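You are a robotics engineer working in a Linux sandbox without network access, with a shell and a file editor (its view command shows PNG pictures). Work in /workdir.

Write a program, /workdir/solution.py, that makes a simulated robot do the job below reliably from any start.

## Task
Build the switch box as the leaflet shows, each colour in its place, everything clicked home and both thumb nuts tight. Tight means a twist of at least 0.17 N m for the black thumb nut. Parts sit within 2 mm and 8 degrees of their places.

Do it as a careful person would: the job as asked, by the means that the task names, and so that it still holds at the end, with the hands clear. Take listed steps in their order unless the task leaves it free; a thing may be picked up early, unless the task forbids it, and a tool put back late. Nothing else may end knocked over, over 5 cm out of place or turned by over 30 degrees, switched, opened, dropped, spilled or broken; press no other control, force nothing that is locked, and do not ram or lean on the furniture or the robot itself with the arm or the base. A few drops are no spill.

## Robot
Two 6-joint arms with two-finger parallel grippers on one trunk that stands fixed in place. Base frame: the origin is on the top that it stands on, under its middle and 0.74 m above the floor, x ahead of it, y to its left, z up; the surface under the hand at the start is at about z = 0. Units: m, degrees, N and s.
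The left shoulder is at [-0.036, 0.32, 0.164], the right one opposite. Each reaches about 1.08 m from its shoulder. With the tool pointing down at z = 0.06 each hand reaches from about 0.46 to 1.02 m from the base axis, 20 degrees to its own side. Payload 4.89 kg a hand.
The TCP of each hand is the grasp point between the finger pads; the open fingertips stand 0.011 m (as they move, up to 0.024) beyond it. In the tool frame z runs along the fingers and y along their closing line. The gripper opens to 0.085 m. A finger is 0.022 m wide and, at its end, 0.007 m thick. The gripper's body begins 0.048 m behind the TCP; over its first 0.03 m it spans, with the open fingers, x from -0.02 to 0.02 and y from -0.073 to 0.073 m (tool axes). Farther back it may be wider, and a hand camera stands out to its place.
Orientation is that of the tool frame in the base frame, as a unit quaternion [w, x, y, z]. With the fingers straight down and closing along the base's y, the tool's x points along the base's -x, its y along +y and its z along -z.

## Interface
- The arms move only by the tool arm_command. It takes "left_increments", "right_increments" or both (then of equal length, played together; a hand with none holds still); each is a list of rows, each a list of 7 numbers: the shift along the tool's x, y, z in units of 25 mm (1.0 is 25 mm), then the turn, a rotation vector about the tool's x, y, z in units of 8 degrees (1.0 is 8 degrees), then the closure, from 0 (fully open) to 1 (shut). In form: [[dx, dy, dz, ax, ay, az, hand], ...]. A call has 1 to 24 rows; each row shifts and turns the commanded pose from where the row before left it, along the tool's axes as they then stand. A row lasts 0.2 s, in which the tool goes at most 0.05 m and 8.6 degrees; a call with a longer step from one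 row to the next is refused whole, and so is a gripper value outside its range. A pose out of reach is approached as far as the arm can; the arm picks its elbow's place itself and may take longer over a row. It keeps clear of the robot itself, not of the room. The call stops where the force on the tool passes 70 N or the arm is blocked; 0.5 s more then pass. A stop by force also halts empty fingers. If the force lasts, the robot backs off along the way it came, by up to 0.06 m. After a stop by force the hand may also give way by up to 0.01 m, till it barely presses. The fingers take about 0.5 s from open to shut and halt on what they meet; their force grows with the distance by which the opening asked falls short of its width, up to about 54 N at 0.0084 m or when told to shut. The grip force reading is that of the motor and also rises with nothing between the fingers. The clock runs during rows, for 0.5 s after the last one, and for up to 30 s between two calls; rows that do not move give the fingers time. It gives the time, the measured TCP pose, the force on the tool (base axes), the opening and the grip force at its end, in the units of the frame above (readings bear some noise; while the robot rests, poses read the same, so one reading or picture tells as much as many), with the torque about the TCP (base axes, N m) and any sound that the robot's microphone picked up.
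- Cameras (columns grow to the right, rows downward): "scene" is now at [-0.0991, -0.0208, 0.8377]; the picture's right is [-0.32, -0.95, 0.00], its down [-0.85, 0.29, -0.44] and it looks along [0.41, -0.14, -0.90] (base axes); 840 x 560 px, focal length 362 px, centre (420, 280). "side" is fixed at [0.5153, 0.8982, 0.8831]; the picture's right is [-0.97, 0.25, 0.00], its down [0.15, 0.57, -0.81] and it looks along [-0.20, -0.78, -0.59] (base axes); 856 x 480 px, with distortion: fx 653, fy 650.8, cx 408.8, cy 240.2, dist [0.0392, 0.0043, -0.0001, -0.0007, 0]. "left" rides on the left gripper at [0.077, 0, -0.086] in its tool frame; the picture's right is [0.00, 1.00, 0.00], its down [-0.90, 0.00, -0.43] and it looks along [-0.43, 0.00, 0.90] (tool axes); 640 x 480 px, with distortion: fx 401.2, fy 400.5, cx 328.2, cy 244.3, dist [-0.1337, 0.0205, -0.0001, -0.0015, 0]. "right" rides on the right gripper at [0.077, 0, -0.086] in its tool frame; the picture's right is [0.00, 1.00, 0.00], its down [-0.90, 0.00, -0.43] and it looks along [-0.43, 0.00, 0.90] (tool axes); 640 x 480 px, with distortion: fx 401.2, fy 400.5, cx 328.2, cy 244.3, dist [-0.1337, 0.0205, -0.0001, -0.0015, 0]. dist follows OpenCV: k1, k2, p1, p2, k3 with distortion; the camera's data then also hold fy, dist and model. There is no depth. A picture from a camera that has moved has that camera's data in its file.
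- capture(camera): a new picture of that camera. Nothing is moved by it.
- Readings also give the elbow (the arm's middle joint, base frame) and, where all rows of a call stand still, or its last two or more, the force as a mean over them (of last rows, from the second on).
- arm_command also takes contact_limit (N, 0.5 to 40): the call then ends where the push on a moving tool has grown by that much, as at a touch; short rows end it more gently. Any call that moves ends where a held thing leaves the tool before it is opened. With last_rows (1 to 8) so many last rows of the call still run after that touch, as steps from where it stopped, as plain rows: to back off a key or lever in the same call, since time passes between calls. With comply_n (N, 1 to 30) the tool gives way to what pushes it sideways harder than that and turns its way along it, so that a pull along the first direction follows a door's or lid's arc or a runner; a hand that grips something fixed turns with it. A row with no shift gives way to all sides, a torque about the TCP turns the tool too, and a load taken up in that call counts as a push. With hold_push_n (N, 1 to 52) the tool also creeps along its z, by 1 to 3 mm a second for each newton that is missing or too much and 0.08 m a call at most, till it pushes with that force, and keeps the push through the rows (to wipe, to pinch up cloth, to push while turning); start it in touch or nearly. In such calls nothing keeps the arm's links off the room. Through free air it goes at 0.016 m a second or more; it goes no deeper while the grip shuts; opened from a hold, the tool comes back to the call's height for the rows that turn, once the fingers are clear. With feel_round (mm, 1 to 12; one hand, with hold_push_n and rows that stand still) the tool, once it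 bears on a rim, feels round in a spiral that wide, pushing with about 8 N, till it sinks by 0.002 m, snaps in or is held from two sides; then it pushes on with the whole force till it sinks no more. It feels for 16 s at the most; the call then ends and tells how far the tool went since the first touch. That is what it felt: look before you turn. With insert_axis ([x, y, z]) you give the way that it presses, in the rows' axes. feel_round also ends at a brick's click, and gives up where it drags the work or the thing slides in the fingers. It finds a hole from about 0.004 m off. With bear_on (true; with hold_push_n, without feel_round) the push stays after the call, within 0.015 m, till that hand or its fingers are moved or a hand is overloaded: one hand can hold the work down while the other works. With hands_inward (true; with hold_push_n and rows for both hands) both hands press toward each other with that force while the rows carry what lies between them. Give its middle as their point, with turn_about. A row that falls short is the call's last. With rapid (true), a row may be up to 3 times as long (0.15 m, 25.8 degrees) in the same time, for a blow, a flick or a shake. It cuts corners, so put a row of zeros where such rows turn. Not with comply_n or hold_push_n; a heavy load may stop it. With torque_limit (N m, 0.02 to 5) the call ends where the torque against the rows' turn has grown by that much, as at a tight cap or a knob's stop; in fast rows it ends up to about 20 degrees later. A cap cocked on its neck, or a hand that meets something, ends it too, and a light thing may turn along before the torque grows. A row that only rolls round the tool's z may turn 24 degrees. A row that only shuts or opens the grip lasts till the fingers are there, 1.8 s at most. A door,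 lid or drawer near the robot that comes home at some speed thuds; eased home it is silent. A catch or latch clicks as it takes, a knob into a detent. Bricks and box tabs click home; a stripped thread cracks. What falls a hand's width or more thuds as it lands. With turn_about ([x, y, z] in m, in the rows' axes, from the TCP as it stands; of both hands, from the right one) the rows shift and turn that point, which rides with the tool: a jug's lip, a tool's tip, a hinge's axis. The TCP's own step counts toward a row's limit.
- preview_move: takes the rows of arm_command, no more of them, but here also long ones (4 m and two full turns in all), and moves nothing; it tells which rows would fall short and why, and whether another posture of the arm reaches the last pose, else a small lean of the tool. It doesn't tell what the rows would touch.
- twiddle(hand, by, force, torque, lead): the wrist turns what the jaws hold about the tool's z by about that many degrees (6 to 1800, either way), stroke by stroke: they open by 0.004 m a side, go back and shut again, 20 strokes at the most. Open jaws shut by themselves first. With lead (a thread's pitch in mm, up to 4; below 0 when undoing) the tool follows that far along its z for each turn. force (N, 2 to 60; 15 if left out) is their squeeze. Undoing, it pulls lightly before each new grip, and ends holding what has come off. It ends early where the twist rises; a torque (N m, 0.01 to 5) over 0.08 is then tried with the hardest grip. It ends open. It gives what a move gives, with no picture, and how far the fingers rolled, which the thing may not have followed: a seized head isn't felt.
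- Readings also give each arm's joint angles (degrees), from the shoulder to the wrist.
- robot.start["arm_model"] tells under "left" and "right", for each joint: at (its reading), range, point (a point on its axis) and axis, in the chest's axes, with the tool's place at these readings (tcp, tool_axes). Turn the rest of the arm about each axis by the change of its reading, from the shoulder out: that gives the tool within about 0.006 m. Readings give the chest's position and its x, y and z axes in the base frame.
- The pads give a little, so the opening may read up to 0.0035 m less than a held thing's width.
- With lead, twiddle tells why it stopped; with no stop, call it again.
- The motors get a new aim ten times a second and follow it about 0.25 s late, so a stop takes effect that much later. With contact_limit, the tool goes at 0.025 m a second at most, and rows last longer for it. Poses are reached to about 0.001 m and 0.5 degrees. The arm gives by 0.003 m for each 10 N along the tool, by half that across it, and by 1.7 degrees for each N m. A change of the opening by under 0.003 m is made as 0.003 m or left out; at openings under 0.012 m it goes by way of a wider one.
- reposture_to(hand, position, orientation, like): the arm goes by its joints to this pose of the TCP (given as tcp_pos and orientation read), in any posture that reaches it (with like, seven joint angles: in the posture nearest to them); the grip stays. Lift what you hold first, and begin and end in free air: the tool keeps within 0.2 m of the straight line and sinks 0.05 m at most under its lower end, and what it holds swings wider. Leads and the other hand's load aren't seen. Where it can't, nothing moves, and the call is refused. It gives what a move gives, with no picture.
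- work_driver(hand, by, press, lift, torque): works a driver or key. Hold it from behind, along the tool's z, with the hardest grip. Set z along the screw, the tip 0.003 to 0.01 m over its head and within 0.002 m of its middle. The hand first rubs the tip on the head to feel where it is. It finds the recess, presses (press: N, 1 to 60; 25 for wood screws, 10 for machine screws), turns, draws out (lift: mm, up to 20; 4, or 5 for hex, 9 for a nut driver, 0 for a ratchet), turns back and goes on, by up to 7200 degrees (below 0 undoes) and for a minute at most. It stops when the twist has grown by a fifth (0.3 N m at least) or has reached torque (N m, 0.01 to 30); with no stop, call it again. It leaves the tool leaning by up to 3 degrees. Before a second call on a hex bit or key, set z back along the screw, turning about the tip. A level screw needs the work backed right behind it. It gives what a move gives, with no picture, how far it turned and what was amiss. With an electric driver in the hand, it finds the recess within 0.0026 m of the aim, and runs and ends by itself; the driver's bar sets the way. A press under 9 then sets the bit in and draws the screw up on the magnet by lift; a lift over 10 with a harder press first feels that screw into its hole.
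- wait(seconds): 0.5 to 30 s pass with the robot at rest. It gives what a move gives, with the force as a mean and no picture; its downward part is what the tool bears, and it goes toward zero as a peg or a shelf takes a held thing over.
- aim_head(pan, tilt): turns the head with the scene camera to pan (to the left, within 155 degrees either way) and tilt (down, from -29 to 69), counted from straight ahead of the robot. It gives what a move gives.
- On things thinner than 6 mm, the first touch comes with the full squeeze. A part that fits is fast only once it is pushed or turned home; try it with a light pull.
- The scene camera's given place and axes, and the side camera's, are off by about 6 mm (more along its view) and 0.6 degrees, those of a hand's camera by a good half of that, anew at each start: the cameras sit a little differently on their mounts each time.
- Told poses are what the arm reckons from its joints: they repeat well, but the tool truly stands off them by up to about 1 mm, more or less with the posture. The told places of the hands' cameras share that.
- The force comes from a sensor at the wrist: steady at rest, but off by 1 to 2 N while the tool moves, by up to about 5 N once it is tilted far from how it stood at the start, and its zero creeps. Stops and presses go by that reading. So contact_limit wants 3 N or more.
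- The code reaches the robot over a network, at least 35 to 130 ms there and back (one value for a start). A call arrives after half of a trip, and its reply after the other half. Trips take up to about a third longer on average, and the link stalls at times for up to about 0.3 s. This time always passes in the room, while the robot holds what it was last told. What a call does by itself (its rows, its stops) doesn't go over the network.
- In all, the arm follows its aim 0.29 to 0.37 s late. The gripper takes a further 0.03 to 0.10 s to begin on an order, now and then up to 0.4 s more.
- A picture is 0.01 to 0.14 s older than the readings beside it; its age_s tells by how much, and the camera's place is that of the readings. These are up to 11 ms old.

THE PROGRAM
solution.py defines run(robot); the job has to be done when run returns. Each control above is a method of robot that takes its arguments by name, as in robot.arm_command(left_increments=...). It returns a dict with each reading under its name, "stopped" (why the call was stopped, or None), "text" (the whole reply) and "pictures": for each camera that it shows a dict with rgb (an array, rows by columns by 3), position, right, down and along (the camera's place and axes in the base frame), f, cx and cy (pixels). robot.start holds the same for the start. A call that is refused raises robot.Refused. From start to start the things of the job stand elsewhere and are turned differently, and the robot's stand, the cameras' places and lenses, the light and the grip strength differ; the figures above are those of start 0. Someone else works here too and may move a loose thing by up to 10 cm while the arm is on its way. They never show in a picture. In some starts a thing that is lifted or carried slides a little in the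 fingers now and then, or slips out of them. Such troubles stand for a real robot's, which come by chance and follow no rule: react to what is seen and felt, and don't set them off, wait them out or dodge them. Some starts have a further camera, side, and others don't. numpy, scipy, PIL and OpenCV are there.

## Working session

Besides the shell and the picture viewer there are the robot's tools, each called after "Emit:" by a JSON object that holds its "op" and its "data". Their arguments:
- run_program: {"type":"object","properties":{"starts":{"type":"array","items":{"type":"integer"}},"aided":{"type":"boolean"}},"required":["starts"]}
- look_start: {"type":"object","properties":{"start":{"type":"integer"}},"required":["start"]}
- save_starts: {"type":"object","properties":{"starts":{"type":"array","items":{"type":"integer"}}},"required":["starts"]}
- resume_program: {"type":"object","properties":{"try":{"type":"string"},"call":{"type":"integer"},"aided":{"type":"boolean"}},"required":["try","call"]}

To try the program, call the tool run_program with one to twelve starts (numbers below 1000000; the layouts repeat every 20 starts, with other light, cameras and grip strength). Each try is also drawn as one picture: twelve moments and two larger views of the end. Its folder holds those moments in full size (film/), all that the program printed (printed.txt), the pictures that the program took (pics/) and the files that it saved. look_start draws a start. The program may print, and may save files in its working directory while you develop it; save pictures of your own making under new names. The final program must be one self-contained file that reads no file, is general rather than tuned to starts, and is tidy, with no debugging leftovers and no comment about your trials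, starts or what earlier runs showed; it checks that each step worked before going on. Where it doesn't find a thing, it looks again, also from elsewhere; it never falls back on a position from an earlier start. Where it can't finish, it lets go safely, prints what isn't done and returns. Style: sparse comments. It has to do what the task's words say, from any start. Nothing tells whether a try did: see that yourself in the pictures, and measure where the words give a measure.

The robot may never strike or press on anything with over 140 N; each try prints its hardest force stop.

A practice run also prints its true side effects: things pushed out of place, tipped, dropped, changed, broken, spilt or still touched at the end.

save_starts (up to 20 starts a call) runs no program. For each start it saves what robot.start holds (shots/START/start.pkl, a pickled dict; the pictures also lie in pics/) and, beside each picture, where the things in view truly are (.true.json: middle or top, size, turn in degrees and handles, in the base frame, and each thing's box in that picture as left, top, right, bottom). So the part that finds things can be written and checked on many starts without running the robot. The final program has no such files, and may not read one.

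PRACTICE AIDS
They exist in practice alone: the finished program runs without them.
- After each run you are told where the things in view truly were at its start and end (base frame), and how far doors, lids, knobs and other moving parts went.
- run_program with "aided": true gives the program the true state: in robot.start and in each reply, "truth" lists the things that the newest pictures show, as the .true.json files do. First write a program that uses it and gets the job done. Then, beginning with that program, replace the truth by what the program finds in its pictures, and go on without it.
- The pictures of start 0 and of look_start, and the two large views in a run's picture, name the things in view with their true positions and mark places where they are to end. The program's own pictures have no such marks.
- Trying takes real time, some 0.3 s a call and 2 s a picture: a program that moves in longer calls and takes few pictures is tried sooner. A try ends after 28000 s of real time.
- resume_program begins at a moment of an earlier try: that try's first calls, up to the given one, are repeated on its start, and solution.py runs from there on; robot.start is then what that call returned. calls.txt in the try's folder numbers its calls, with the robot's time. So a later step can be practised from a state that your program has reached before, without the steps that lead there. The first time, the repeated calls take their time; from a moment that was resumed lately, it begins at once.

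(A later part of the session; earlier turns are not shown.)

Emit:
{"op": "run_program", "data": {"starts": [5,10,11,12,14,16,18]}}

```text
start 5: the program ran to its end; ended at 48 s after 34 calls; force stops 0; side effects: none; picture: runs/034_start5/film.png
truly, at the start (base frame, m): steel chassis middle [0.402, 0.132, 0.036], turned -110.0 degrees; grey cover middle [0.254, 0.417, 0.028], turned -64.0 degrees; brown blade fuse middle [0.141, -0.152, 0.002], turned -168.0 degrees; red blade fuse middle [0.187, 0.14, 0.002], turned -72.0 degrees; blue blade fuse middle [0.443, -0.206, 0.002], turned 148.0 degrees; yellow blade fuse middle [0.107, -0.049, 0.002], turned -1.0 degrees; plug-in relay middle [0.097, 0.075, 0.008], turned 1.0 degrees; black thumb nut middle [0.308, -0.287, 0.008], turned 87.0 degrees; black thumb nut middle [0.287, -0.053, 0.021], turned 177.0 degrees; panel voltmeter middle [0.399, -0.038, 0.019], turned 5.0 degrees; red rocker switch middle [0.254, 0.112, 0.007], turned 114.0 degrees; green rocker switch middle [0.369, -0.295, 0.007], turned 80.0 degrees; yellow rocker switch middle [0.204, -0.329, 0.007], turned -94.0 degrees; blue rocker switch middle [0.164, -0.069, 0.007], turned 140.0 degrees; red pilot lamp middle [0.151, 0.088, 0.006], turned -131.0 degrees; green pilot lamp middle [0.505, -0.222, 0.006], turned 180.0 degrees
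truly, at the end (base frame, m): steel chassis middle [0.402, 0.132, 0.036], turned -110.0 degrees; grey cover middle [0.254, 0.417, 0.028], turned -64.0 degrees; brown blade fuse middle [0.141, -0.152, 0.002], turned -168.0 degrees; red blade fuse middle [0.187, 0.14, 0.002], turned -72.0 degrees; blue blade fuse middle [0.443, -0.206, 0.002], turned 148.0 degrees; yellow blade fuse middle [0.107, -0.049, 0.002], turned -1.0 degrees; plug-in relay middle [0.097, 0.075, 0.008], turned 1.0 degrees; black thumb nut middle [0.308, -0.287, 0.008], turned 87.0 degrees; black thumb nut middle [0.287, -0.053, 0.021], turned 177.0 degrees; panel voltmeter middle [0.399, -0.038, 0.019], turned 5.0 degrees; red rocker switch middle [0.254, 0.112, 0.007], turned 114.0 degrees; green rocker switch middle [0.369, -0.295, 0.007], turned 80.0 degrees; yellow rocker switch middle [0.204, -0.329, 0.007], turned -94.0 degrees; blue rocker switch middle [0.164, -0.069, 0.007], turned 140.0 degrees; red pilot lamp middle [0.151, 0.088, 0.006], turned -131.0 degrees; green pilot lamp middle [0.505, -0.222, 0.006], turned 180.0 degrees
Traceback (most recent call last):
  File "solution.py", line 2225, in run
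    else: b.build()
          ~~~~~~~^^
  File "solution.py", line 2262, in build
    pick=self.any_pick(thing); hard=pick is None or abs(pick.grip[1,2])>.8
  File "solution.py", line 2136, in g
    if not quiet or not r: say(name,*[x.name for x in a if isinstance(x,(Hand,Thing))],'->',short(r),'cpu %.1f'%(time.process_time()-t))
                                                                                            ~~~~~^^^
  File "solution.py", line 2122, in short
    if isinstance(v,Pick): return 'pick %s w%.1f o%.1f tilt%.0f p%s'%(v.hand.name,v.width*1e3,v.opening*1e3,slant((S['thing'].T@inv(v.grip))[:3,2],-Z),(v.grip[:3,3]*1e3).round(1))
                                                                                                                   ~^^^^^^^^^
KeyError: 'thing'

start 10: the program ran to its end; ended at 51 s after 34 calls; force stops 0; side effects: none; picture: runs/034_start10/film.png
truly, at the start (base frame, m): steel chassis middle [0.399, 0.019, 0.036], turned -96.0 degrees; grey cover middle [0.199, 0.184, 0.028], turned 154.0 degrees; brown blade fuse middle [0.257, -0.078, 0.002], turned 108.0 degrees; red blade fuse middle [0.328, 0.019, 0.002], turned 24.0 degrees; blue blade fuse middle [0.093, -0.151, 0.002], turned -88.0 degrees; yellow blade fuse middle [0.306, -0.375, 0.002], turned -136.0 degrees; plug-in relay middle [0.212, -0.422, 0.008], turned 148.0 degrees; black thumb nut middle [0.209, -0.346, 0.008], turned 135.0 degrees; black thumb nut middle [0.402, -0.201, 0.008], turned 82.0 degrees; panel voltmeter middle [0.417, -0.312, 0.011], turned 165.0 degrees; red rocker switch middle [0.433, -0.373, 0.007], turned 22.0 degrees; green rocker switch middle [0.473, -0.124, 0.007], turned 163.0 degrees; yellow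 rocker switch middle [0.141, -0.194, 0.007], turned 164.0 degrees; blue rocker switch middle [0.317, -0.092, 0.007], turned 124.0 degrees; red pilot lamp middle [0.516, -0.237, 0.006], turned -7.0 degrees; green pilot lamp middle [0.251, 0.064, 0.006], turned -161.0 degrees
truly, at the end (base frame, m): steel chassis middle [0.399, 0.019, 0.036], turned -96.0 degrees; grey cover middle [0.199, 0.184, 0.028], turned 154.0 degrees; brown blade fuse middle [0.257, -0.078, 0.002], turned 108.0 degrees; red blade fuse middle [0.328, 0.019, 0.002], turned 24.0 degrees; blue blade fuse middle [0.093, -0.151, 0.002], turned -88.0 degrees; yellow blade fuse middle [0.306, -0.375, 0.002], turned -136.0 degrees; plug-in relay middle [0.212, -0.422, 0.008], turned 148.0 degrees; black thumb nut middle [0.209, -0.346, 0.008], turned 135.0 degrees; black thumb nut middle [0.402, -0.201, 0.008], turned 82.0 degrees; panel voltmeter middle [0.417, -0.312, 0.011], turned 165.0 degrees; red rocker switch middle [0.433, -0.373, 0.007], turned 22.0 degrees; green rocker switch middle [0.473, -0.124, 0.007], turned 163.0 degrees; yellow rocker switch middle [0.141, -0.194, 0.007], turned 164.0 degrees; blue rocker switch middle [0.317, -0.092, 0.007], turned 124.0 degrees; red pilot lamp middle [0.516, -0.237, 0.006], turned -7.0 degrees; green pilot lamp middle [0.251, 0.064, 0.006], turned -161.0 degrees
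Traceback (most recent call last):
  File "solution.py", line 2225, in run
    else: b.build()
          ~~~~~~~^^
  File "solution.py", line 2262, in build
    pick=self.any_pick(thing); hard=pick is None or abs(pick.grip[1,2])>.8
  File "solution.py", line 2136, in g
    if not quiet or not r: say(name,*[x.name for x in a if isinstance(x,(Hand,Thing))],'->',short(r),'cpu %.1f'%(time.process_time()-t))
                                                                                            ~~~~~^^^
  File "solution.py", line 2122, in short
    if isinstance(v,Pick): return 'pick %s w%.1f o%.1f tilt%.0f p%s'%(v.hand.name,v.width*1e3,v.opening*1e3,slant((S['thing'].T@inv(v.grip))[:3,2],-Z),(v.grip[:3,3]*1e3).round(1))
                                                                                                                   ~^^^^^^^^^
KeyError: 'thing'

start 11: the program ran to its end; ended at 51 s after 34 calls; force stops 0; side effects: none; picture: runs/034_start11/film.png
truly, at the start (base frame, m): steel chassis middle [0.34, 0.168, 0.036], turned 130.0 degrees; grey cover middle [0.362, 0.423, 0.028], turned 7.0 degrees; brown blade fuse middle [0.219, -0.412, 0.002], turned -66.0 degrees; red blade fuse middle [0.21, -0.329, 0.002], turned -72.0 degrees; blue blade fuse middle [0.335, -0.085, 0.002], turned -73.0 degrees; yellow blade fuse middle [0.266, -0.037, 0.002], turned -159.0 degrees; plug-in relay middle [0.463, -0.023, 0.008], turned -70.0 degrees; black thumb nut middle [0.374, 0.016, 0.008], turned 1.0 degrees; black thumb nut middle [0.266, -0.372, 0.008], turned 82.0 degrees; panel voltmeter middle [0.304, -0.277, 0.024], turned 129.0 degrees; red rocker switch middle [0.169, 0.147, 0.007], turned 160.0 degrees; green rocker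 switch middle [0.196, -0.027, 0.007], turned 68.0 degrees; yellow rocker switch middle [0.295, 0.01, 0.007], turned 160.0 degrees; blue rocker switch middle [0.47, -0.332, 0.007], turned 165.0 degrees; red pilot lamp middle [0.162, -0.246, 0.006], turned 65.0 degrees; green pilot lamp middle [0.451, -0.197, 0.006], turned -74.0 degrees
truly, at the end (base frame, m): steel chassis middle [0.34, 0.168, 0.036], turned 130.0 degrees; grey cover middle [0.362, 0.423, 0.028], turned 7.0 degrees; brown blade fuse middle [0.219, -0.412, 0.002], turned -66.0 degrees; red blade fuse middle [0.21, -0.329, 0.002], turned -72.0 degrees; blue blade fuse middle [0.335, -0.085, 0.002], turned -73.0 degrees; yellow blade fuse middle [0.266, -0.037, 0.002], turned -159.0 degrees; plug-in relay middle [0.463, -0.023, 0.008], turned -70.0 degrees; black thumb nut middle [0.374, 0.016, 0.008], turned 1.0 degrees; black thumb nut middle [0.266, -0.372, 0.008], turned 82.0 degrees; panel voltmeter middle [0.304, -0.277, 0.024], turned 129.0 degrees; red rocker switch middle [0.169, 0.147, 0.007], turned 160.0 degrees; green rocker switch middle [0.196, -0.027, 0.007], turned 68.0 degrees; yellow rocker switch middle [0.295, 0.01, 0.007], turned 160.0 degrees; blue rocker switch middle [0.47, -0.332, 0.007], turned 165.0 degrees; red pilot lamp middle [0.162, -0.246, 0.006], turned 65.0 degrees; green pilot lamp middle [0.451, -0.197, 0.006], turned -74.0 degrees
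Traceback (most recent call last):
  File "solution.py", line 2225, in run
    else: b.build()
          ~~~~~~~^^
  File "solution.py", line 2262, in build
    pick=self.any_pick(thing); hard=pick is None or abs(pick.grip[1,2])>.8
  File "solution.py", line 2136, in g
    if not quiet or not r: say(name,*[x.name for x in a if isinstance(x,(Hand,Thing))],'->',short(r),'cpu %.1f'%(time.process_time()-t))
                                                                                            ~~~~~^^^
  File "solution.py", line 2122, in short
    if isinstance(v,Pick): return 'pick %s w%.1f o%.1f tilt%.0f p%s'%(v.hand.name,v.width*1e3,v.opening*1e3,slant((S['thing'].T@inv(v.grip))[:3,2],-Z),(v.grip[:3,3]*1e3).round(1))
                                                                                                                   ~^^^^^^^^^
KeyError: 'thing'

start 12: the program ran to its end; ended at 49 s after 34 calls; force stops 0; side effects: none; picture: runs/034_start12/film.png
truly, at the start (base frame, m): steel chassis middle [0.187, 0.163, 0.036], turned -166.0 degrees; grey cover middle [0.382, 0.392, 0.028], turned -94.0 degrees; brown blade fuse middle [0.114, -0.04, 0.002], turned -20.0 degrees; red blade fuse middle [0.439, -0.124, 0.002], turned 117.0 degrees; blue blade fuse middle [0.445, 0.188, 0.002], turned -55.0 degrees; yellow blade fuse middle [0.435, -0.075, 0.002], turned 29.0 degrees; plug-in relay middle [0.418, 0.005, 0.008], turned 27.0 degrees; black thumb nut middle [0.259, -0.304, 0.008], turned -92.0 degrees; black thumb nut middle [0.202, -0.097, 0.008], turned 102.0 degrees; panel voltmeter middle [0.36, -0.137, 0.024], turned -105.0 degrees; red rocker switch middle [0.151, -0.132, 0.007], turned -94.0 degrees; green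 rocker switch middle [0.477, -0.195, 0.007], turned -46.0 degrees; yellow rocker switch middle [0.517, -0.258, 0.007], turned -80.0 degrees; blue rocker switch middle [0.35, 0.099, 0.007], turned 85.0 degrees; red pilot lamp middle [0.181, -0.233, 0.006], turned 110.0 degrees; green pilot lamp middle [0.478, -0.244, 0.006], turned -108.0 degrees
truly, at the end (base frame, m): steel chassis middle [0.187, 0.163, 0.036], turned -166.0 degrees; grey cover middle [0.382, 0.392, 0.028], turned -94.0 degrees; brown blade fuse middle [0.114, -0.04, 0.002], turned -20.0 degrees; red blade fuse middle [0.439, -0.124, 0.002], turned 117.0 degrees; blue blade fuse middle [0.445, 0.188, 0.002], turned -55.0 degrees; yellow blade fuse middle [0.435, -0.075, 0.002], turned 29.0 degrees; plug-in relay middle [0.418, 0.005, 0.008], turned 27.0 degrees; black thumb nut middle [0.259, -0.304, 0.008], turned -92.0 degrees; black thumb nut middle [0.202, -0.097, 0.008], turned 102.0 degrees; panel voltmeter middle [0.36, -0.137, 0.024], turned -105.0 degrees; red rocker switch middle [0.151, -0.132, 0.007], turned -94.0 degrees; green rocker switch middle [0.477, -0.195, 0.007], turned -46.0 degrees; yellow rocker switch middle [0.517, -0.258, 0.007], turned -80.0 degrees; blue rocker switch middle [0.35, 0.099, 0.007], turned 85.0 degrees; red pilot lamp middle [0.181, -0.233, 0.006], turned 110.0 degrees; green pilot lamp middle [0.478, -0.244, 0.006], turned -108.0 degrees
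Traceback (most recent call last):
  File "solution.py", line 2225, in run
    else: b.build()
          ~~~~~~~^^
  File "solution.py", line 2262, in build
    pick=self.any_pick(thing); hard=pick is None or abs(pick.grip[1,2])>.8
  File "solution.py", line 2136, in g
    if not quiet or not r: say(name,*[x.name for x in a if isinstance(x,(Hand,Thing))],'->',short(r),'cpu %.1f'%(time.process_time()-t))
                                                                                            ~~~~~^^^
  File "solution.py", line 2122, in short
    if isinstance(v,Pick): return 'pick %s w%.1f o%.1f tilt%.0f p%s'%(v.hand.name,v.width*1e3,v.opening*1e3,slant((S['thing'].T@inv(v.grip))[:3,2],-Z),(v.grip[:3,3]*1e3).round(1))
                                                                                                                   ~^^^^^^^^^
KeyError: 'thing'

start 14: the program ran to its end; ended at 49 s after 34 calls; force stops 0; side effects: none; picture: runs/034_start14/film.png
truly, at the start (base frame, m): steel chassis middle [0.305, 0.14, 0.036], turned -90.0 degrees; grey cover middle [0.419, 0.279, 0.028], turned -70.0 degrees; brown blade fuse middle [0.446, 0.12, 0.002], turned -12.0 degrees; red blade fuse middle [0.202, 0.201, 0.002], turned -5.0 degrees; yellow blade fuse middle [0.402, -0.089, 0.002], turned 131.0 degrees; plug-in relay middle [0.333, -0.016, 0.008], turned -94.0 degrees; black thumb nut middle [0.199, -0.16, 0.008], turned -56.0 degrees; black thumb nut middle [0.219, 0.015, 0.008], turned 175.0 degrees; panel voltmeter middle [0.446, -0.03, 0.011], turned -78.0 degrees; red rocker switch middle [0.142, -0.075, 0.007], turned -5.0 degrees; green rocker switch middle [0.215, -0.109, 0.007], turned 102.0 degrees; yellow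 rocker switch middle [0.4, 0.067, 0.007], turned -135.0 degrees; blue rocker switch middle [0.397, 0.023, 0.007], turned 7.0 degrees; red pilot lamp middle [0.371, 0.122, 0.006], turned -172.0 degrees; green pilot lamp middle [0.293, -0.016, 0.006], turned 27.0 degrees; yellow pilot lamp middle [0.453, -0.136, 0.006], turned 117.0 degrees
truly, at the end (base frame, m): steel chassis middle [0.305, 0.14, 0.036], turned -90.0 degrees; grey cover middle [0.419, 0.279, 0.028], turned -70.0 degrees; brown blade fuse middle [0.446, 0.12, 0.002], turned -12.0 degrees; red blade fuse middle [0.202, 0.201, 0.002], turned -5.0 degrees; blue blade fuse middle [0.149, -0.288, 0.002], turned -76.0 degrees; yellow blade fuse middle [0.402, -0.089, 0.002], turned 131.0 degrees; plug-in relay middle [0.333, -0.016, 0.008], turned -94.0 degrees; black thumb nut middle [0.199, -0.16, 0.008], turned -56.0 degrees; black thumb nut middle [0.219, 0.015, 0.008], turned 175.0 degrees; panel voltmeter middle [0.446, -0.03, 0.011], turned -78.0 degrees; red rocker switch middle [0.142, -0.075, 0.007], turned -5.0 degrees; green rocker switch middle [0.215, -0.109, 0.007], turned 102.0 degrees; yellow rocker switch middle [0.4, 0.067, 0.007], turned -135.0 degrees; blue rocker switch middle [0.397, 0.023, 0.007], turned 7.0 degrees; red pilot lamp middle [0.371, 0.122, 0.006], turned -172.0 degrees; green pilot lamp middle [0.293, -0.016, 0.006], turned 27.0 degrees
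Traceback (most recent call last):
  File "solution.py", line 2225, in run
    else: b.build()
          ~~~~~~~^^
  File "solution.py", line 2262, in build
    pick=self.any_pick(thing); hard=pick is None or abs(pick.grip[1,2])>.8
  File "solution.py", line 2136, in g
    if not quiet or not r: say(name,*[x.name for x in a if isinstance(x,(Hand,Thing))],'->',short(r),'cpu %.1f'%(time.process_time()-t))
                                                                                            ~~~~~^^^
  File "solution.py", line 2122, in short
    if isinstance(v,Pick): return 'pick %s w%.1f o%.1f tilt%.0f p%s'%(v.hand.name,v.width*1e3,v.opening*1e3,slant((S['thing'].T@inv(v.grip))[:3,2],-Z),(v.grip[:3,3]*1e3).round(1))
                                                                                                                   ~^^^^^^^^^
KeyError: 'thing'

start 16: the program ran to its end; ended at 51 s after 34 calls; force stops 0; side effects: none; picture: runs/034_start16/film.png
truly, at the start (base frame, m): steel chassis middle [0.305, 0.14, 0.036], turned -90.0 degrees; grey cover middle [0.273, 0.393, 0.028], turned 60.0 degrees; brown blade fuse middle [0.189, -0.263, 0.002], turned 119.0 degrees; red blade fuse middle [0.168, 0.151, 0.002], turned -165.0 degrees; blue blade fuse middle [0.524, -0.138, 0.002], turned -79.0 degrees; yellow blade fuse middle [0.187, 0.063, 0.002], turned 126.0 degrees; plug-in relay middle [0.456, -0.259, 0.008], turned -172.0 degrees; black thumb nut middle [0.277, -0.292, 0.008], turned 15.0 degrees; black thumb nut middle [0.356, -0.255, 0.008], turned 167.0 degrees; panel voltmeter middle [0.413, 0.011, 0.011], turned 166.0 degrees; red rocker switch middle [0.415, 0.203, 0.007], turned 54.0 degrees; green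 rocker switch middle [0.096, 0.005, 0.007], turned 89.0 degrees; yellow rocker switch middle [0.386, 0.067, 0.007], turned 30.0 degrees; blue rocker switch middle [0.244, 0.185, 0.007], turned -94.0 degrees; red pilot lamp middle [0.44, -0.096, 0.006], turned 113.0 degrees; green pilot lamp middle [0.181, -0.183, 0.006], turned -110.0 degrees
truly, at the end (base frame, m): steel chassis middle [0.305, 0.14, 0.036], turned -90.0 degrees; grey cover middle [0.273, 0.393, 0.028], turned 60.0 degrees; brown blade fuse middle [0.189, -0.263, 0.002], turned 119.0 degrees; red blade fuse middle [0.168, 0.151, 0.002], turned -165.0 degrees; blue blade fuse middle [0.524, -0.138, 0.002], turned -79.0 degrees; yellow blade fuse middle [0.187, 0.063, 0.002], turned 126.0 degrees; plug-in relay middle [0.456, -0.259, 0.008], turned -172.0 degrees; black thumb nut middle [0.277, -0.292, 0.008], turned 15.0 degrees; black thumb nut middle [0.356, -0.255, 0.008], turned 167.0 degrees; panel voltmeter middle [0.413, 0.011, 0.011], turned 166.0 degrees; red rocker switch middle [0.415, 0.203, 0.007], turned 54.0 degrees; green rocker switch middle [0.096, 0.005, 0.007], turned 89.0 degrees; yellow rocker switch middle [0.386, 0.067, 0.007], turned 30.0 degrees; blue rocker switch middle [0.244, 0.185, 0.007], turned -94.0 degrees; red pilot lamp middle [0.44, -0.096, 0.006], turned 113.0 degrees; green pilot lamp middle [0.181, -0.183, 0.006], turned -110.0 degrees
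Traceback (most recent call last):
  File "solution.py", line 2225, in run
    else: b.build()
          ~~~~~~~^^
  File "solution.py", line 2262, in build
    pick=self.any_pick(thing); hard=pick is None or abs(pick.grip[1,2])>.8
  File "solution.py", line 2136, in g
    if not quiet or not r: say(name,*[x.name for x in a if isinstance(x,(Hand,Thing))],'->',short(r),'cpu %.1f'%(time.process_time()-t))
                                                                                            ~~~~~^^^
  File "solution.py", line 2122, in short
    if isinstance(v,Pick): return 'pick %s w%.1f o%.1f tilt%.0f p%s'%(v.hand.name,v.width*1e3,v.opening*1e3,slant((S['thing'].T@inv(v.grip))[:3,2],-Z),(v.grip[:3,3]*1e3).round(1))
                                                                                                                   ~^^^^^^^^^
KeyError: 'thing'

start 18: the program ran to its end; ended at 51 s after 34 calls; force stops 0; side effects: none; picture: runs/034_start18/film.png
truly, at the start (base frame, m): steel chassis middle [0.276, 0.29, 0.036], turned -40.0 degrees; grey cover middle [0.281, 0.493, 0.028], turned 23.0 degrees; brown blade fuse middle [0.255, 0.081, 0.002], turned 45.0 degrees; red blade fuse middle [0.177, -0.142, 0.002], turned 23.0 degrees; blue blade fuse middle [0.332, 0.047, 0.002], turned 130.0 degrees; yellow blade fuse middle [0.451, -0.076, 0.002], turned 155.0 degrees; plug-in relay middle [0.236, 0.153, 0.008], turned 108.0 degrees; black thumb nut middle [0.187, 0.009, 0.008], turned 163.0 degrees; black thumb nut middle [0.366, -0.012, 0.008], turned 172.0 degrees; panel voltmeter middle [0.321, -0.079, 0.024], turned 98.0 degrees; red rocker switch middle [0.155, -0.268, 0.007], turned 58.0 degrees; green rocker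 switch middle [0.239, -0.044, 0.01], turned -175.0 degrees; yellow rocker switch middle [0.442, -0.19, 0.007], turned -27.0 degrees; blue rocker switch middle [0.395, 0.032, 0.007], turned -113.0 degrees; red pilot lamp middle [0.298, -0.248, 0.006], turned 9.0 degrees; green pilot lamp middle [0.397, 0.143, 0.006], turned 57.0 degrees
truly, at the end (base frame, m): steel chassis middle [0.276, 0.29, 0.036], turned -40.0 degrees; grey cover middle [0.281, 0.493, 0.028], turned 23.0 degrees; brown blade fuse middle [0.255, 0.081, 0.002], turned 45.0 degrees; red blade fuse middle [0.177, -0.142, 0.002], turned 23.0 degrees; blue blade fuse middle [0.332, 0.047, 0.002], turned 130.0 degrees; yellow blade fuse middle [0.451, -0.076, 0.002], turned 155.0 degrees; plug-in relay middle [0.236, 0.153, 0.008], turned 108.0 degrees; black thumb nut middle [0.187, 0.009, 0.008], turned 163.0 degrees; black thumb nut middle [0.366, -0.012, 0.008], turned 172.0 degrees; panel voltmeter middle [0.321, -0.079, 0.024], turned 98.0 degrees; red rocker switch middle [0.155, -0.268, 0.007], turned 58.0 degrees; green rocker switch middle [0.239, -0.044, 0.01], turned -175.0 degrees; yellow rocker switch middle [0.442, -0.19, 0.007], turned -27.0 degrees; blue rocker switch middle [0.395, 0.032, 0.007], turned -113.0 degrees; red pilot lamp middle [0.298, -0.248, 0.006], turned 9.0 degrees; green pilot lamp middle [0.397, 0.143, 0.006], turned 57.0 degrees
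Traceback (most recent call last):
  File "solution.py", line 2225, in run
    else: b.build()
          ~~~~~~~^^
  File "solution.py", line 2262, in build
    pick=self.any_pick(thing); hard=pick is None or abs(pick.grip[1,2])>.8
  File "solution.py", line 2136, in g
    if not quiet or not r: say(name,*[x.name for x in a if isinstance(x,(Hand,Thing))],'->',short(r),'cpu %.1f'%(time.process_time()-t))
                                                                                            ~~~~~^^^
  File "solution.py", line 2122, in short
    if isinstance(v,Pick): return 'pick %s w%.1f o%.1f tilt%.0f p%s'%(v.hand.name,v.width*1e3,v.opening*1e3,slant((S['thing'].T@inv(v.grip))[:3,2],-Z),(v.grip[:3,3]*1e3).round(1))
                                                                                                                   ~^^^^^^^^^
KeyError: 'thing'
```

```bash
cd /workdir; cat dev/x_slide.py; cat tmp/fakes.txt | tail -30; wc -l src/*.py; cat dev/trace.py
```

```text
def build(self):
    self.persist('survey', self.begin, self.park); done=0
    order=[*self.parts[:5],*self.parts[5:]]
    for k,thing in enumerate(order):
        if thing.T is None: continue
        hidden=[(t,t.T) for t in order[:k]]
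        for t,_ in hidden: t.T=None
        pick=self.any_pick(thing); hard=pick is None or abs(pick.grip[1,2])>.8
        for t,T in hidden: t.T=T
        if not hard: continue
        S['thing']=thing; say('=====',thing.name,(thing.centre*1e3).round())
        def step():
            hand=self.holder(thing) or self.pick_up(thing); self.gauge(hand,[hand.picture()]); self.put_down(hand); self.sight(hand,thing); say('now',(thing.centre*1e3).round())
        self.persist(thing.name,step,lambda:self.recover(thing))
    self.persist('clearing away', self.finish, self.park)
Assembler.build=build
_slide=Assembler.slide
def slide(self,thing,hand,T,shift):
    log=[]; f=hand.follow; say('push from',(thing.centre*1e3).round(),'by',(shift*1e3).round(),'tilt %.0f'%slant(T[:3,2],-Z))
    def follow(*a,**k):
        r=f(*a,**k); log.append('%s%s%s'%(((hand.pose-T)[:3,3]*1e3).round().astype(int),hand.force.round().astype(int),'!'*bool(r))); return r
    hand.follow=follow
    try: _slide(self,thing,hand,T,shift)
    finally: del hand.follow; say('moves',*log[-5:-1])
Assembler.slide=slide
   180 src/a_core.py
   109 src/b_kin.py
   100 src/c_shapes.py
   165 src/d_view.py
   251 src/e_find.py
   328 src/f_hand.py
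   245 src/g_bench.py
   264 src/h_grasp.py
   469 src/i_job.py
  2111 total


import pickle,time,copy,os,traceback
np.set_printoptions(suppress=True,precision=2,linewidth=200)
MOVES=open('moves.pkl','wb'); LOG=open('log.txt','w')
S=dict(calls=0,depth=0,truth={},n=0,bench=None)
def say(*a): print('%6.1f #%d '%(S['bench'].last['clock'],S['calls'])+' '*S['depth']+' '.join(str(x) for x in a),flush=True,file=LOG)
def six(T): return np.r_[T[:3,3]*1000,np.degrees(logm(T[:3,:3]))].round(2)
def short(v):
    if isinstance(v,(Hand,Thing)): return v.name
    if isinstance(v,Pick): return 'pick %s w%.1f o%.1f tilt%.0f p%s'%(v.hand.name,v.width*1e3,v.opening*1e3,slant((S['thing'].T@inv(v.grip))[:3,2],-Z),(v.grip[:3,3]*1e3).round(1))
    if isinstance(v,(bool,np.bool_,type(None))): return str(v)
    if isinstance(v,(float,np.floating)): return '%.3f'%v
    if isinstance(v,tuple): return '('+','.join(short(x) for x in v)+')'
    if isinstance(v,np.ndarray) and v.shape==(4,4): return str((v[:3,3]*1e3).round(1))
    return type(v).__name__
def wrap(cls,name,quiet=False):
    f=getattr(cls,name)
    def g(self,*a,**k):
        t=time.process_time(); S['depth']+=1
        try: r=f(self,*a,**k)
        except Trouble as e:
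            S['depth']-=1; say(name,*[x.name for x in a if isinstance(x,(Hand,Thing))],'TROUBLE',e); raise
        S['depth']-=1
        if not quiet or not r: say(name,*[x.name for x in a if isinstance(x,(Hand,Thing))],'->',short(r),'cpu %.1f'%(time.process_time()-t))
        return r
    setattr(cls,name,g)
def overlay(items,tag,scale=3,box=55):
    ims=[]
    for view,pairs in items:
        c=view.project(apply(pairs[0][1],pairs[0][0].middle)); r=max(box,int(pairs[0][0].radius*420/norm(view.eye-pairs[0][1][:3,3]))); sc=scale*box/r
        M=np.array([[sc,0,-(c[0]-r)*sc],[0,sc,-(c[1]-r)*sc]]); im=cv2.warpAffine(view.rgb,M,(2*box*scale,2*box*scale),flags=cv2.INTER_CUBIC)
        im=np.clip(im*(120/view.mat[1]),0,255).astype(np.uint8)
        for (shape,T,screens),col in zip(pairs,((255,0,255),(255,255,0))):
            p,_,w=outline(view,shape,T,screens)
            for q in (view.project(apply(T,p))-(c-r))*sc*16: cv2.circle(im,(int(q[0]),int(q[1])),11,col,-1,cv2.LINE_AA,4)
        ims.append(im)
    im=np.hstack(ims); cv2.putText(im,'%d %s'%(S['calls'],tag),(2,13),0,.5,(255,255,255),1); os.makedirs('ov',exist_ok=True)
    cv2.imwrite('ov/%04d_%s.jpg'%(S['calls'],tag.replace(' ','_')),im[...,::-1],[1,92])
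_call=Cell.call
def call(self,name,**k):
    S['calls']+=1; r=_call(self,name,**k)
    if name=='capture': S['shot']=S.get('shot',0)+1
    if name=='arm_command':
        h=self.hands['right_increments' in k]; pickle.dump((S['calls'],h.name,k,r,h.pose,h.joints,h.force,h.width),MOVES); MOVES.flush()
    for t in self.last.get('truth') or []: S['truth'][t['name']+(str(np.round(t['centre'][:2],1)) if 'nut' in t['name'] else '')]=t
    extra=[l[:110] for l in self.last['text'].split('\n') if l.startswith(('heard','fingers rolled')) or 'fell short' in l or 'fall short' in l]
    if r and 'changed by as much' not in r or extra: say('  !',(r or '')[:130],*extra)
    return r
Cell.call=call
_gauge=Assembler.gauge
def gauge(self,hand,views,parents=None,*a,**k):
    th=hand.load; before=th.grip.copy(); m=_gauge(self,hand,views,parents,*a,**k); P=parents or [hand.pose]*len(views)
    d=np.r_[(apply(th.grip,th.shape.middle)-apply(before,th.shape.middle))*1000,np.degrees(logm(th.grip[:3,:3]@before[:3,:3].T))].round(2)
    say('gauge',hand.name,len(views),'merit %.2f'%m,'change',d,'w %.1f'%(hand.width*1e3))
    overlay([(v,[(th.shape,p@th.grip,v.screens+self.clutter())]+([(self.base.shape,p@inv(hand.pose)@self.base.T,v.screens+hand.body().at(p))] if parents else [])) for v,p in zip(views,P)],'gauge '+th.name)
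    return m
Assembler.gauge=gauge
_confirm=Assembler.confirm
def confirm(self,thing,first,last):
    before=thing.centre; r=_confirm(self,thing,first,last)
    say('confirm',r,'merit %.2f %.2f'%tuple(refine([v],thing.shape,thing.T,(1,1,1,1,1,1))[0] for v in(first,last)),'change',((thing.centre-before)*1e3).round(1),'at',(thing.centre*1e3).round(1),'low %.1f'%(apply(thing.T,thing.shape.points)[:,2].min()*1e3),'up',thing.T[2,:3].round(2))
    overlay([(v,[(thing.shape,thing.T,None)]) for v in(first,last)],'confirm '+thing.name); return r
Assembler.confirm=confirm
_spot=Bench.spot_parts
def spot_parts(self,parts,*a,**k):
    r=_spot(self,parts,*a,**k); say('spot',*['%s %.2f'%(p.name[:1]+p.kind,r[p][0] if p in r else 0) for p in parts]); return r
Bench.spot_parts=spot_parts
_reg=Bench.register
def register(self,view,*a):
    T,s=_reg(self,view,*a); say('register %.2f'%s,six(inv(self.base.T)@T)); return T,s
Bench.register=register
_left=Assembler.left_to_go
def left_to_go(self,hand,T):
    r=_left(self,hand,T); say('left %.2f'%r,'side',((hand.pose-T)[:2,3]@self.chassis.T[:2,:2]*1e3).round(2),'F',hand.force); return r
Assembler.left_to_go=left_to_go
_bear=Assembler.bear_down
def bear_down(self,hand,most,lowest,*a):
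    log=[]; f=hand.follow
    def follow(*a,**k):
        n=self.snapped; r=f(*a,**k); log.append('%.1f:%.0f(%.0f,%.0f)%s'%((hand.pose[2,3]-lowest)*1e3,*(hand.force-hand.zero)[[2,0,1]],'*'*int(self.snapped>n))); return r
    hand.follow=follow
    try: return _bear(self,hand,most,lowest,*a)
    finally: del hand.follow; say('bear',*log)
Assembler.bear_down=bear_down
for n in 'yields any_pick slide unwind shuffle_down over_stud pick_up hand_over put_down search take_stock enter press screw_down tighten twiddle recover come_over'.split(): wrap(Assembler,n)
for n in 'sight look meeting locate suits step_aside adjusted drive'.split(): wrap(Assembler,n,True)
wrap(Hand,'calibrate')
_set_in=Assembler.set_in
def set_in(self,thing):
    S['thing']=thing
    mat=copy.copy(self.mat); mat.spectrum=mat.edges=mat.colour=None
    pickle.dump(dict(things=[{k:v for k,v in t.__dict__.items() if k not in('shape','stances','seen')} for t in self.things],furniture=self.furniture.__dict__,mat=mat.__dict__,
        hands=[dict(mount=h.mount,mat=h.mat,aim=h.aim,opening=h.opening,span=h.span,load=h.load and h.load.name) for h in self.hands]),open('state%d.pkl'%S['calls'],'wb'))
    say('=====',thing.name,None if thing.T is None else (thing.centre*1e3).round(0))
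    if thing.name==globals().get('UNTIL'): raise SystemExit
    if thing.placed: return
    try: _set_in(self,thing)
    except Trouble as e: say('SETBACK',thing.name,e); raise
    if S['truth']:
        self.call('capture',camera='scene'); ch=[t for t in S['truth'].values() if 'chassis' in t['name']][0]; C=flat(*ch['centre'][:2],ch['yaw'])
        for t in self.last['truth']:
            if all(w in t['name'] for w in thing.name.replace('first','').replace('second','').split()): say('TRUE',(apply(inv(C),t['centre'])-apply(thing.seat,thing.shape.middle)).round(4)*1e3,t['yaw']-ch['yaw'],t['tilt'])
Assembler.set_in=set_in
def run(robot):
    b=S['bench']=Assembler(robot)
    try:
        if globals().get('RESUME'):
            st=pickle.load(open('/workdir/runs/%s/state%d.pkl'%RESUME,'rb')); S['calls']=RESUME[1]
            for t,d in zip(b.things,st['things']): t.__dict__.update(d)
            b.furniture=Boxes(**st['furniture']); b.mat=Chart.__new__(Chart); b.mat.__dict__.update(st['mat'])
            for h,d in zip(b.hands,st['hands']): h.__dict__.update(d); h.load=next((t for t in b.things if t.name==d['load']),None)
            b.build()
        else: b.build()
    except SystemExit: pass
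    except Exception: print(traceback.format_exc()); say(traceback.format_exc())
    say('END cpu %.0f'%time.process_time())
_tighten=Assembler.tighten
def tighten(self,hand):
    log=[]; f=hand.follow; z=hand.read('moment')[2]
    def follow(*a,**k):
        r=f(*a,**k); log.append('%.2f'%(hand.read('moment')[2]-z)); return r
    hand.follow=follow
    try: return _tighten(self,hand)
    finally: del hand.follow; say('twists',*log)
Assembler.tighten=tighten
_lift=Assembler.lift
def lift(self,hand):
    log=[]; f=hand.follow
    def follow(*a,**k):
        try: return f(*a,**k)
        finally: log.append('%.1f:%.0f(%.0f,%.0f)'%(hand.pose[2,3]*1e3,*(hand.force-hand.zero)[[2,0,1]]))
    hand.follow=follow; log.append('%.1f'%(hand.pose[2,3]*1e3))
    try: return _lift(self,hand)
    finally: del hand.follow; say('lift',*log)
Assembler.lift=lift
_picture=Hand.picture
def picture(self):
    v=_picture(self); b=self.cell
    pickle.dump(dict(call=S['calls'],hand=self.name,png=cv2.imencode('.png',v.rgb)[1],view={k:(x.__dict__ if k=='screens' else x) for k,x in v.__dict__.items() if k not in('rgb','hand')},
        things=[(t.T,t.grip,t.placed) for t in b.things],hands=[(h.pose,h.width,h.joints,h.mount,h.load and h.load.name) for h in b.hands]),SHOTS); SHOTS.flush()
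    return v
SHOTS=open('shots.pkl','wb'); Hand.picture=picture
```

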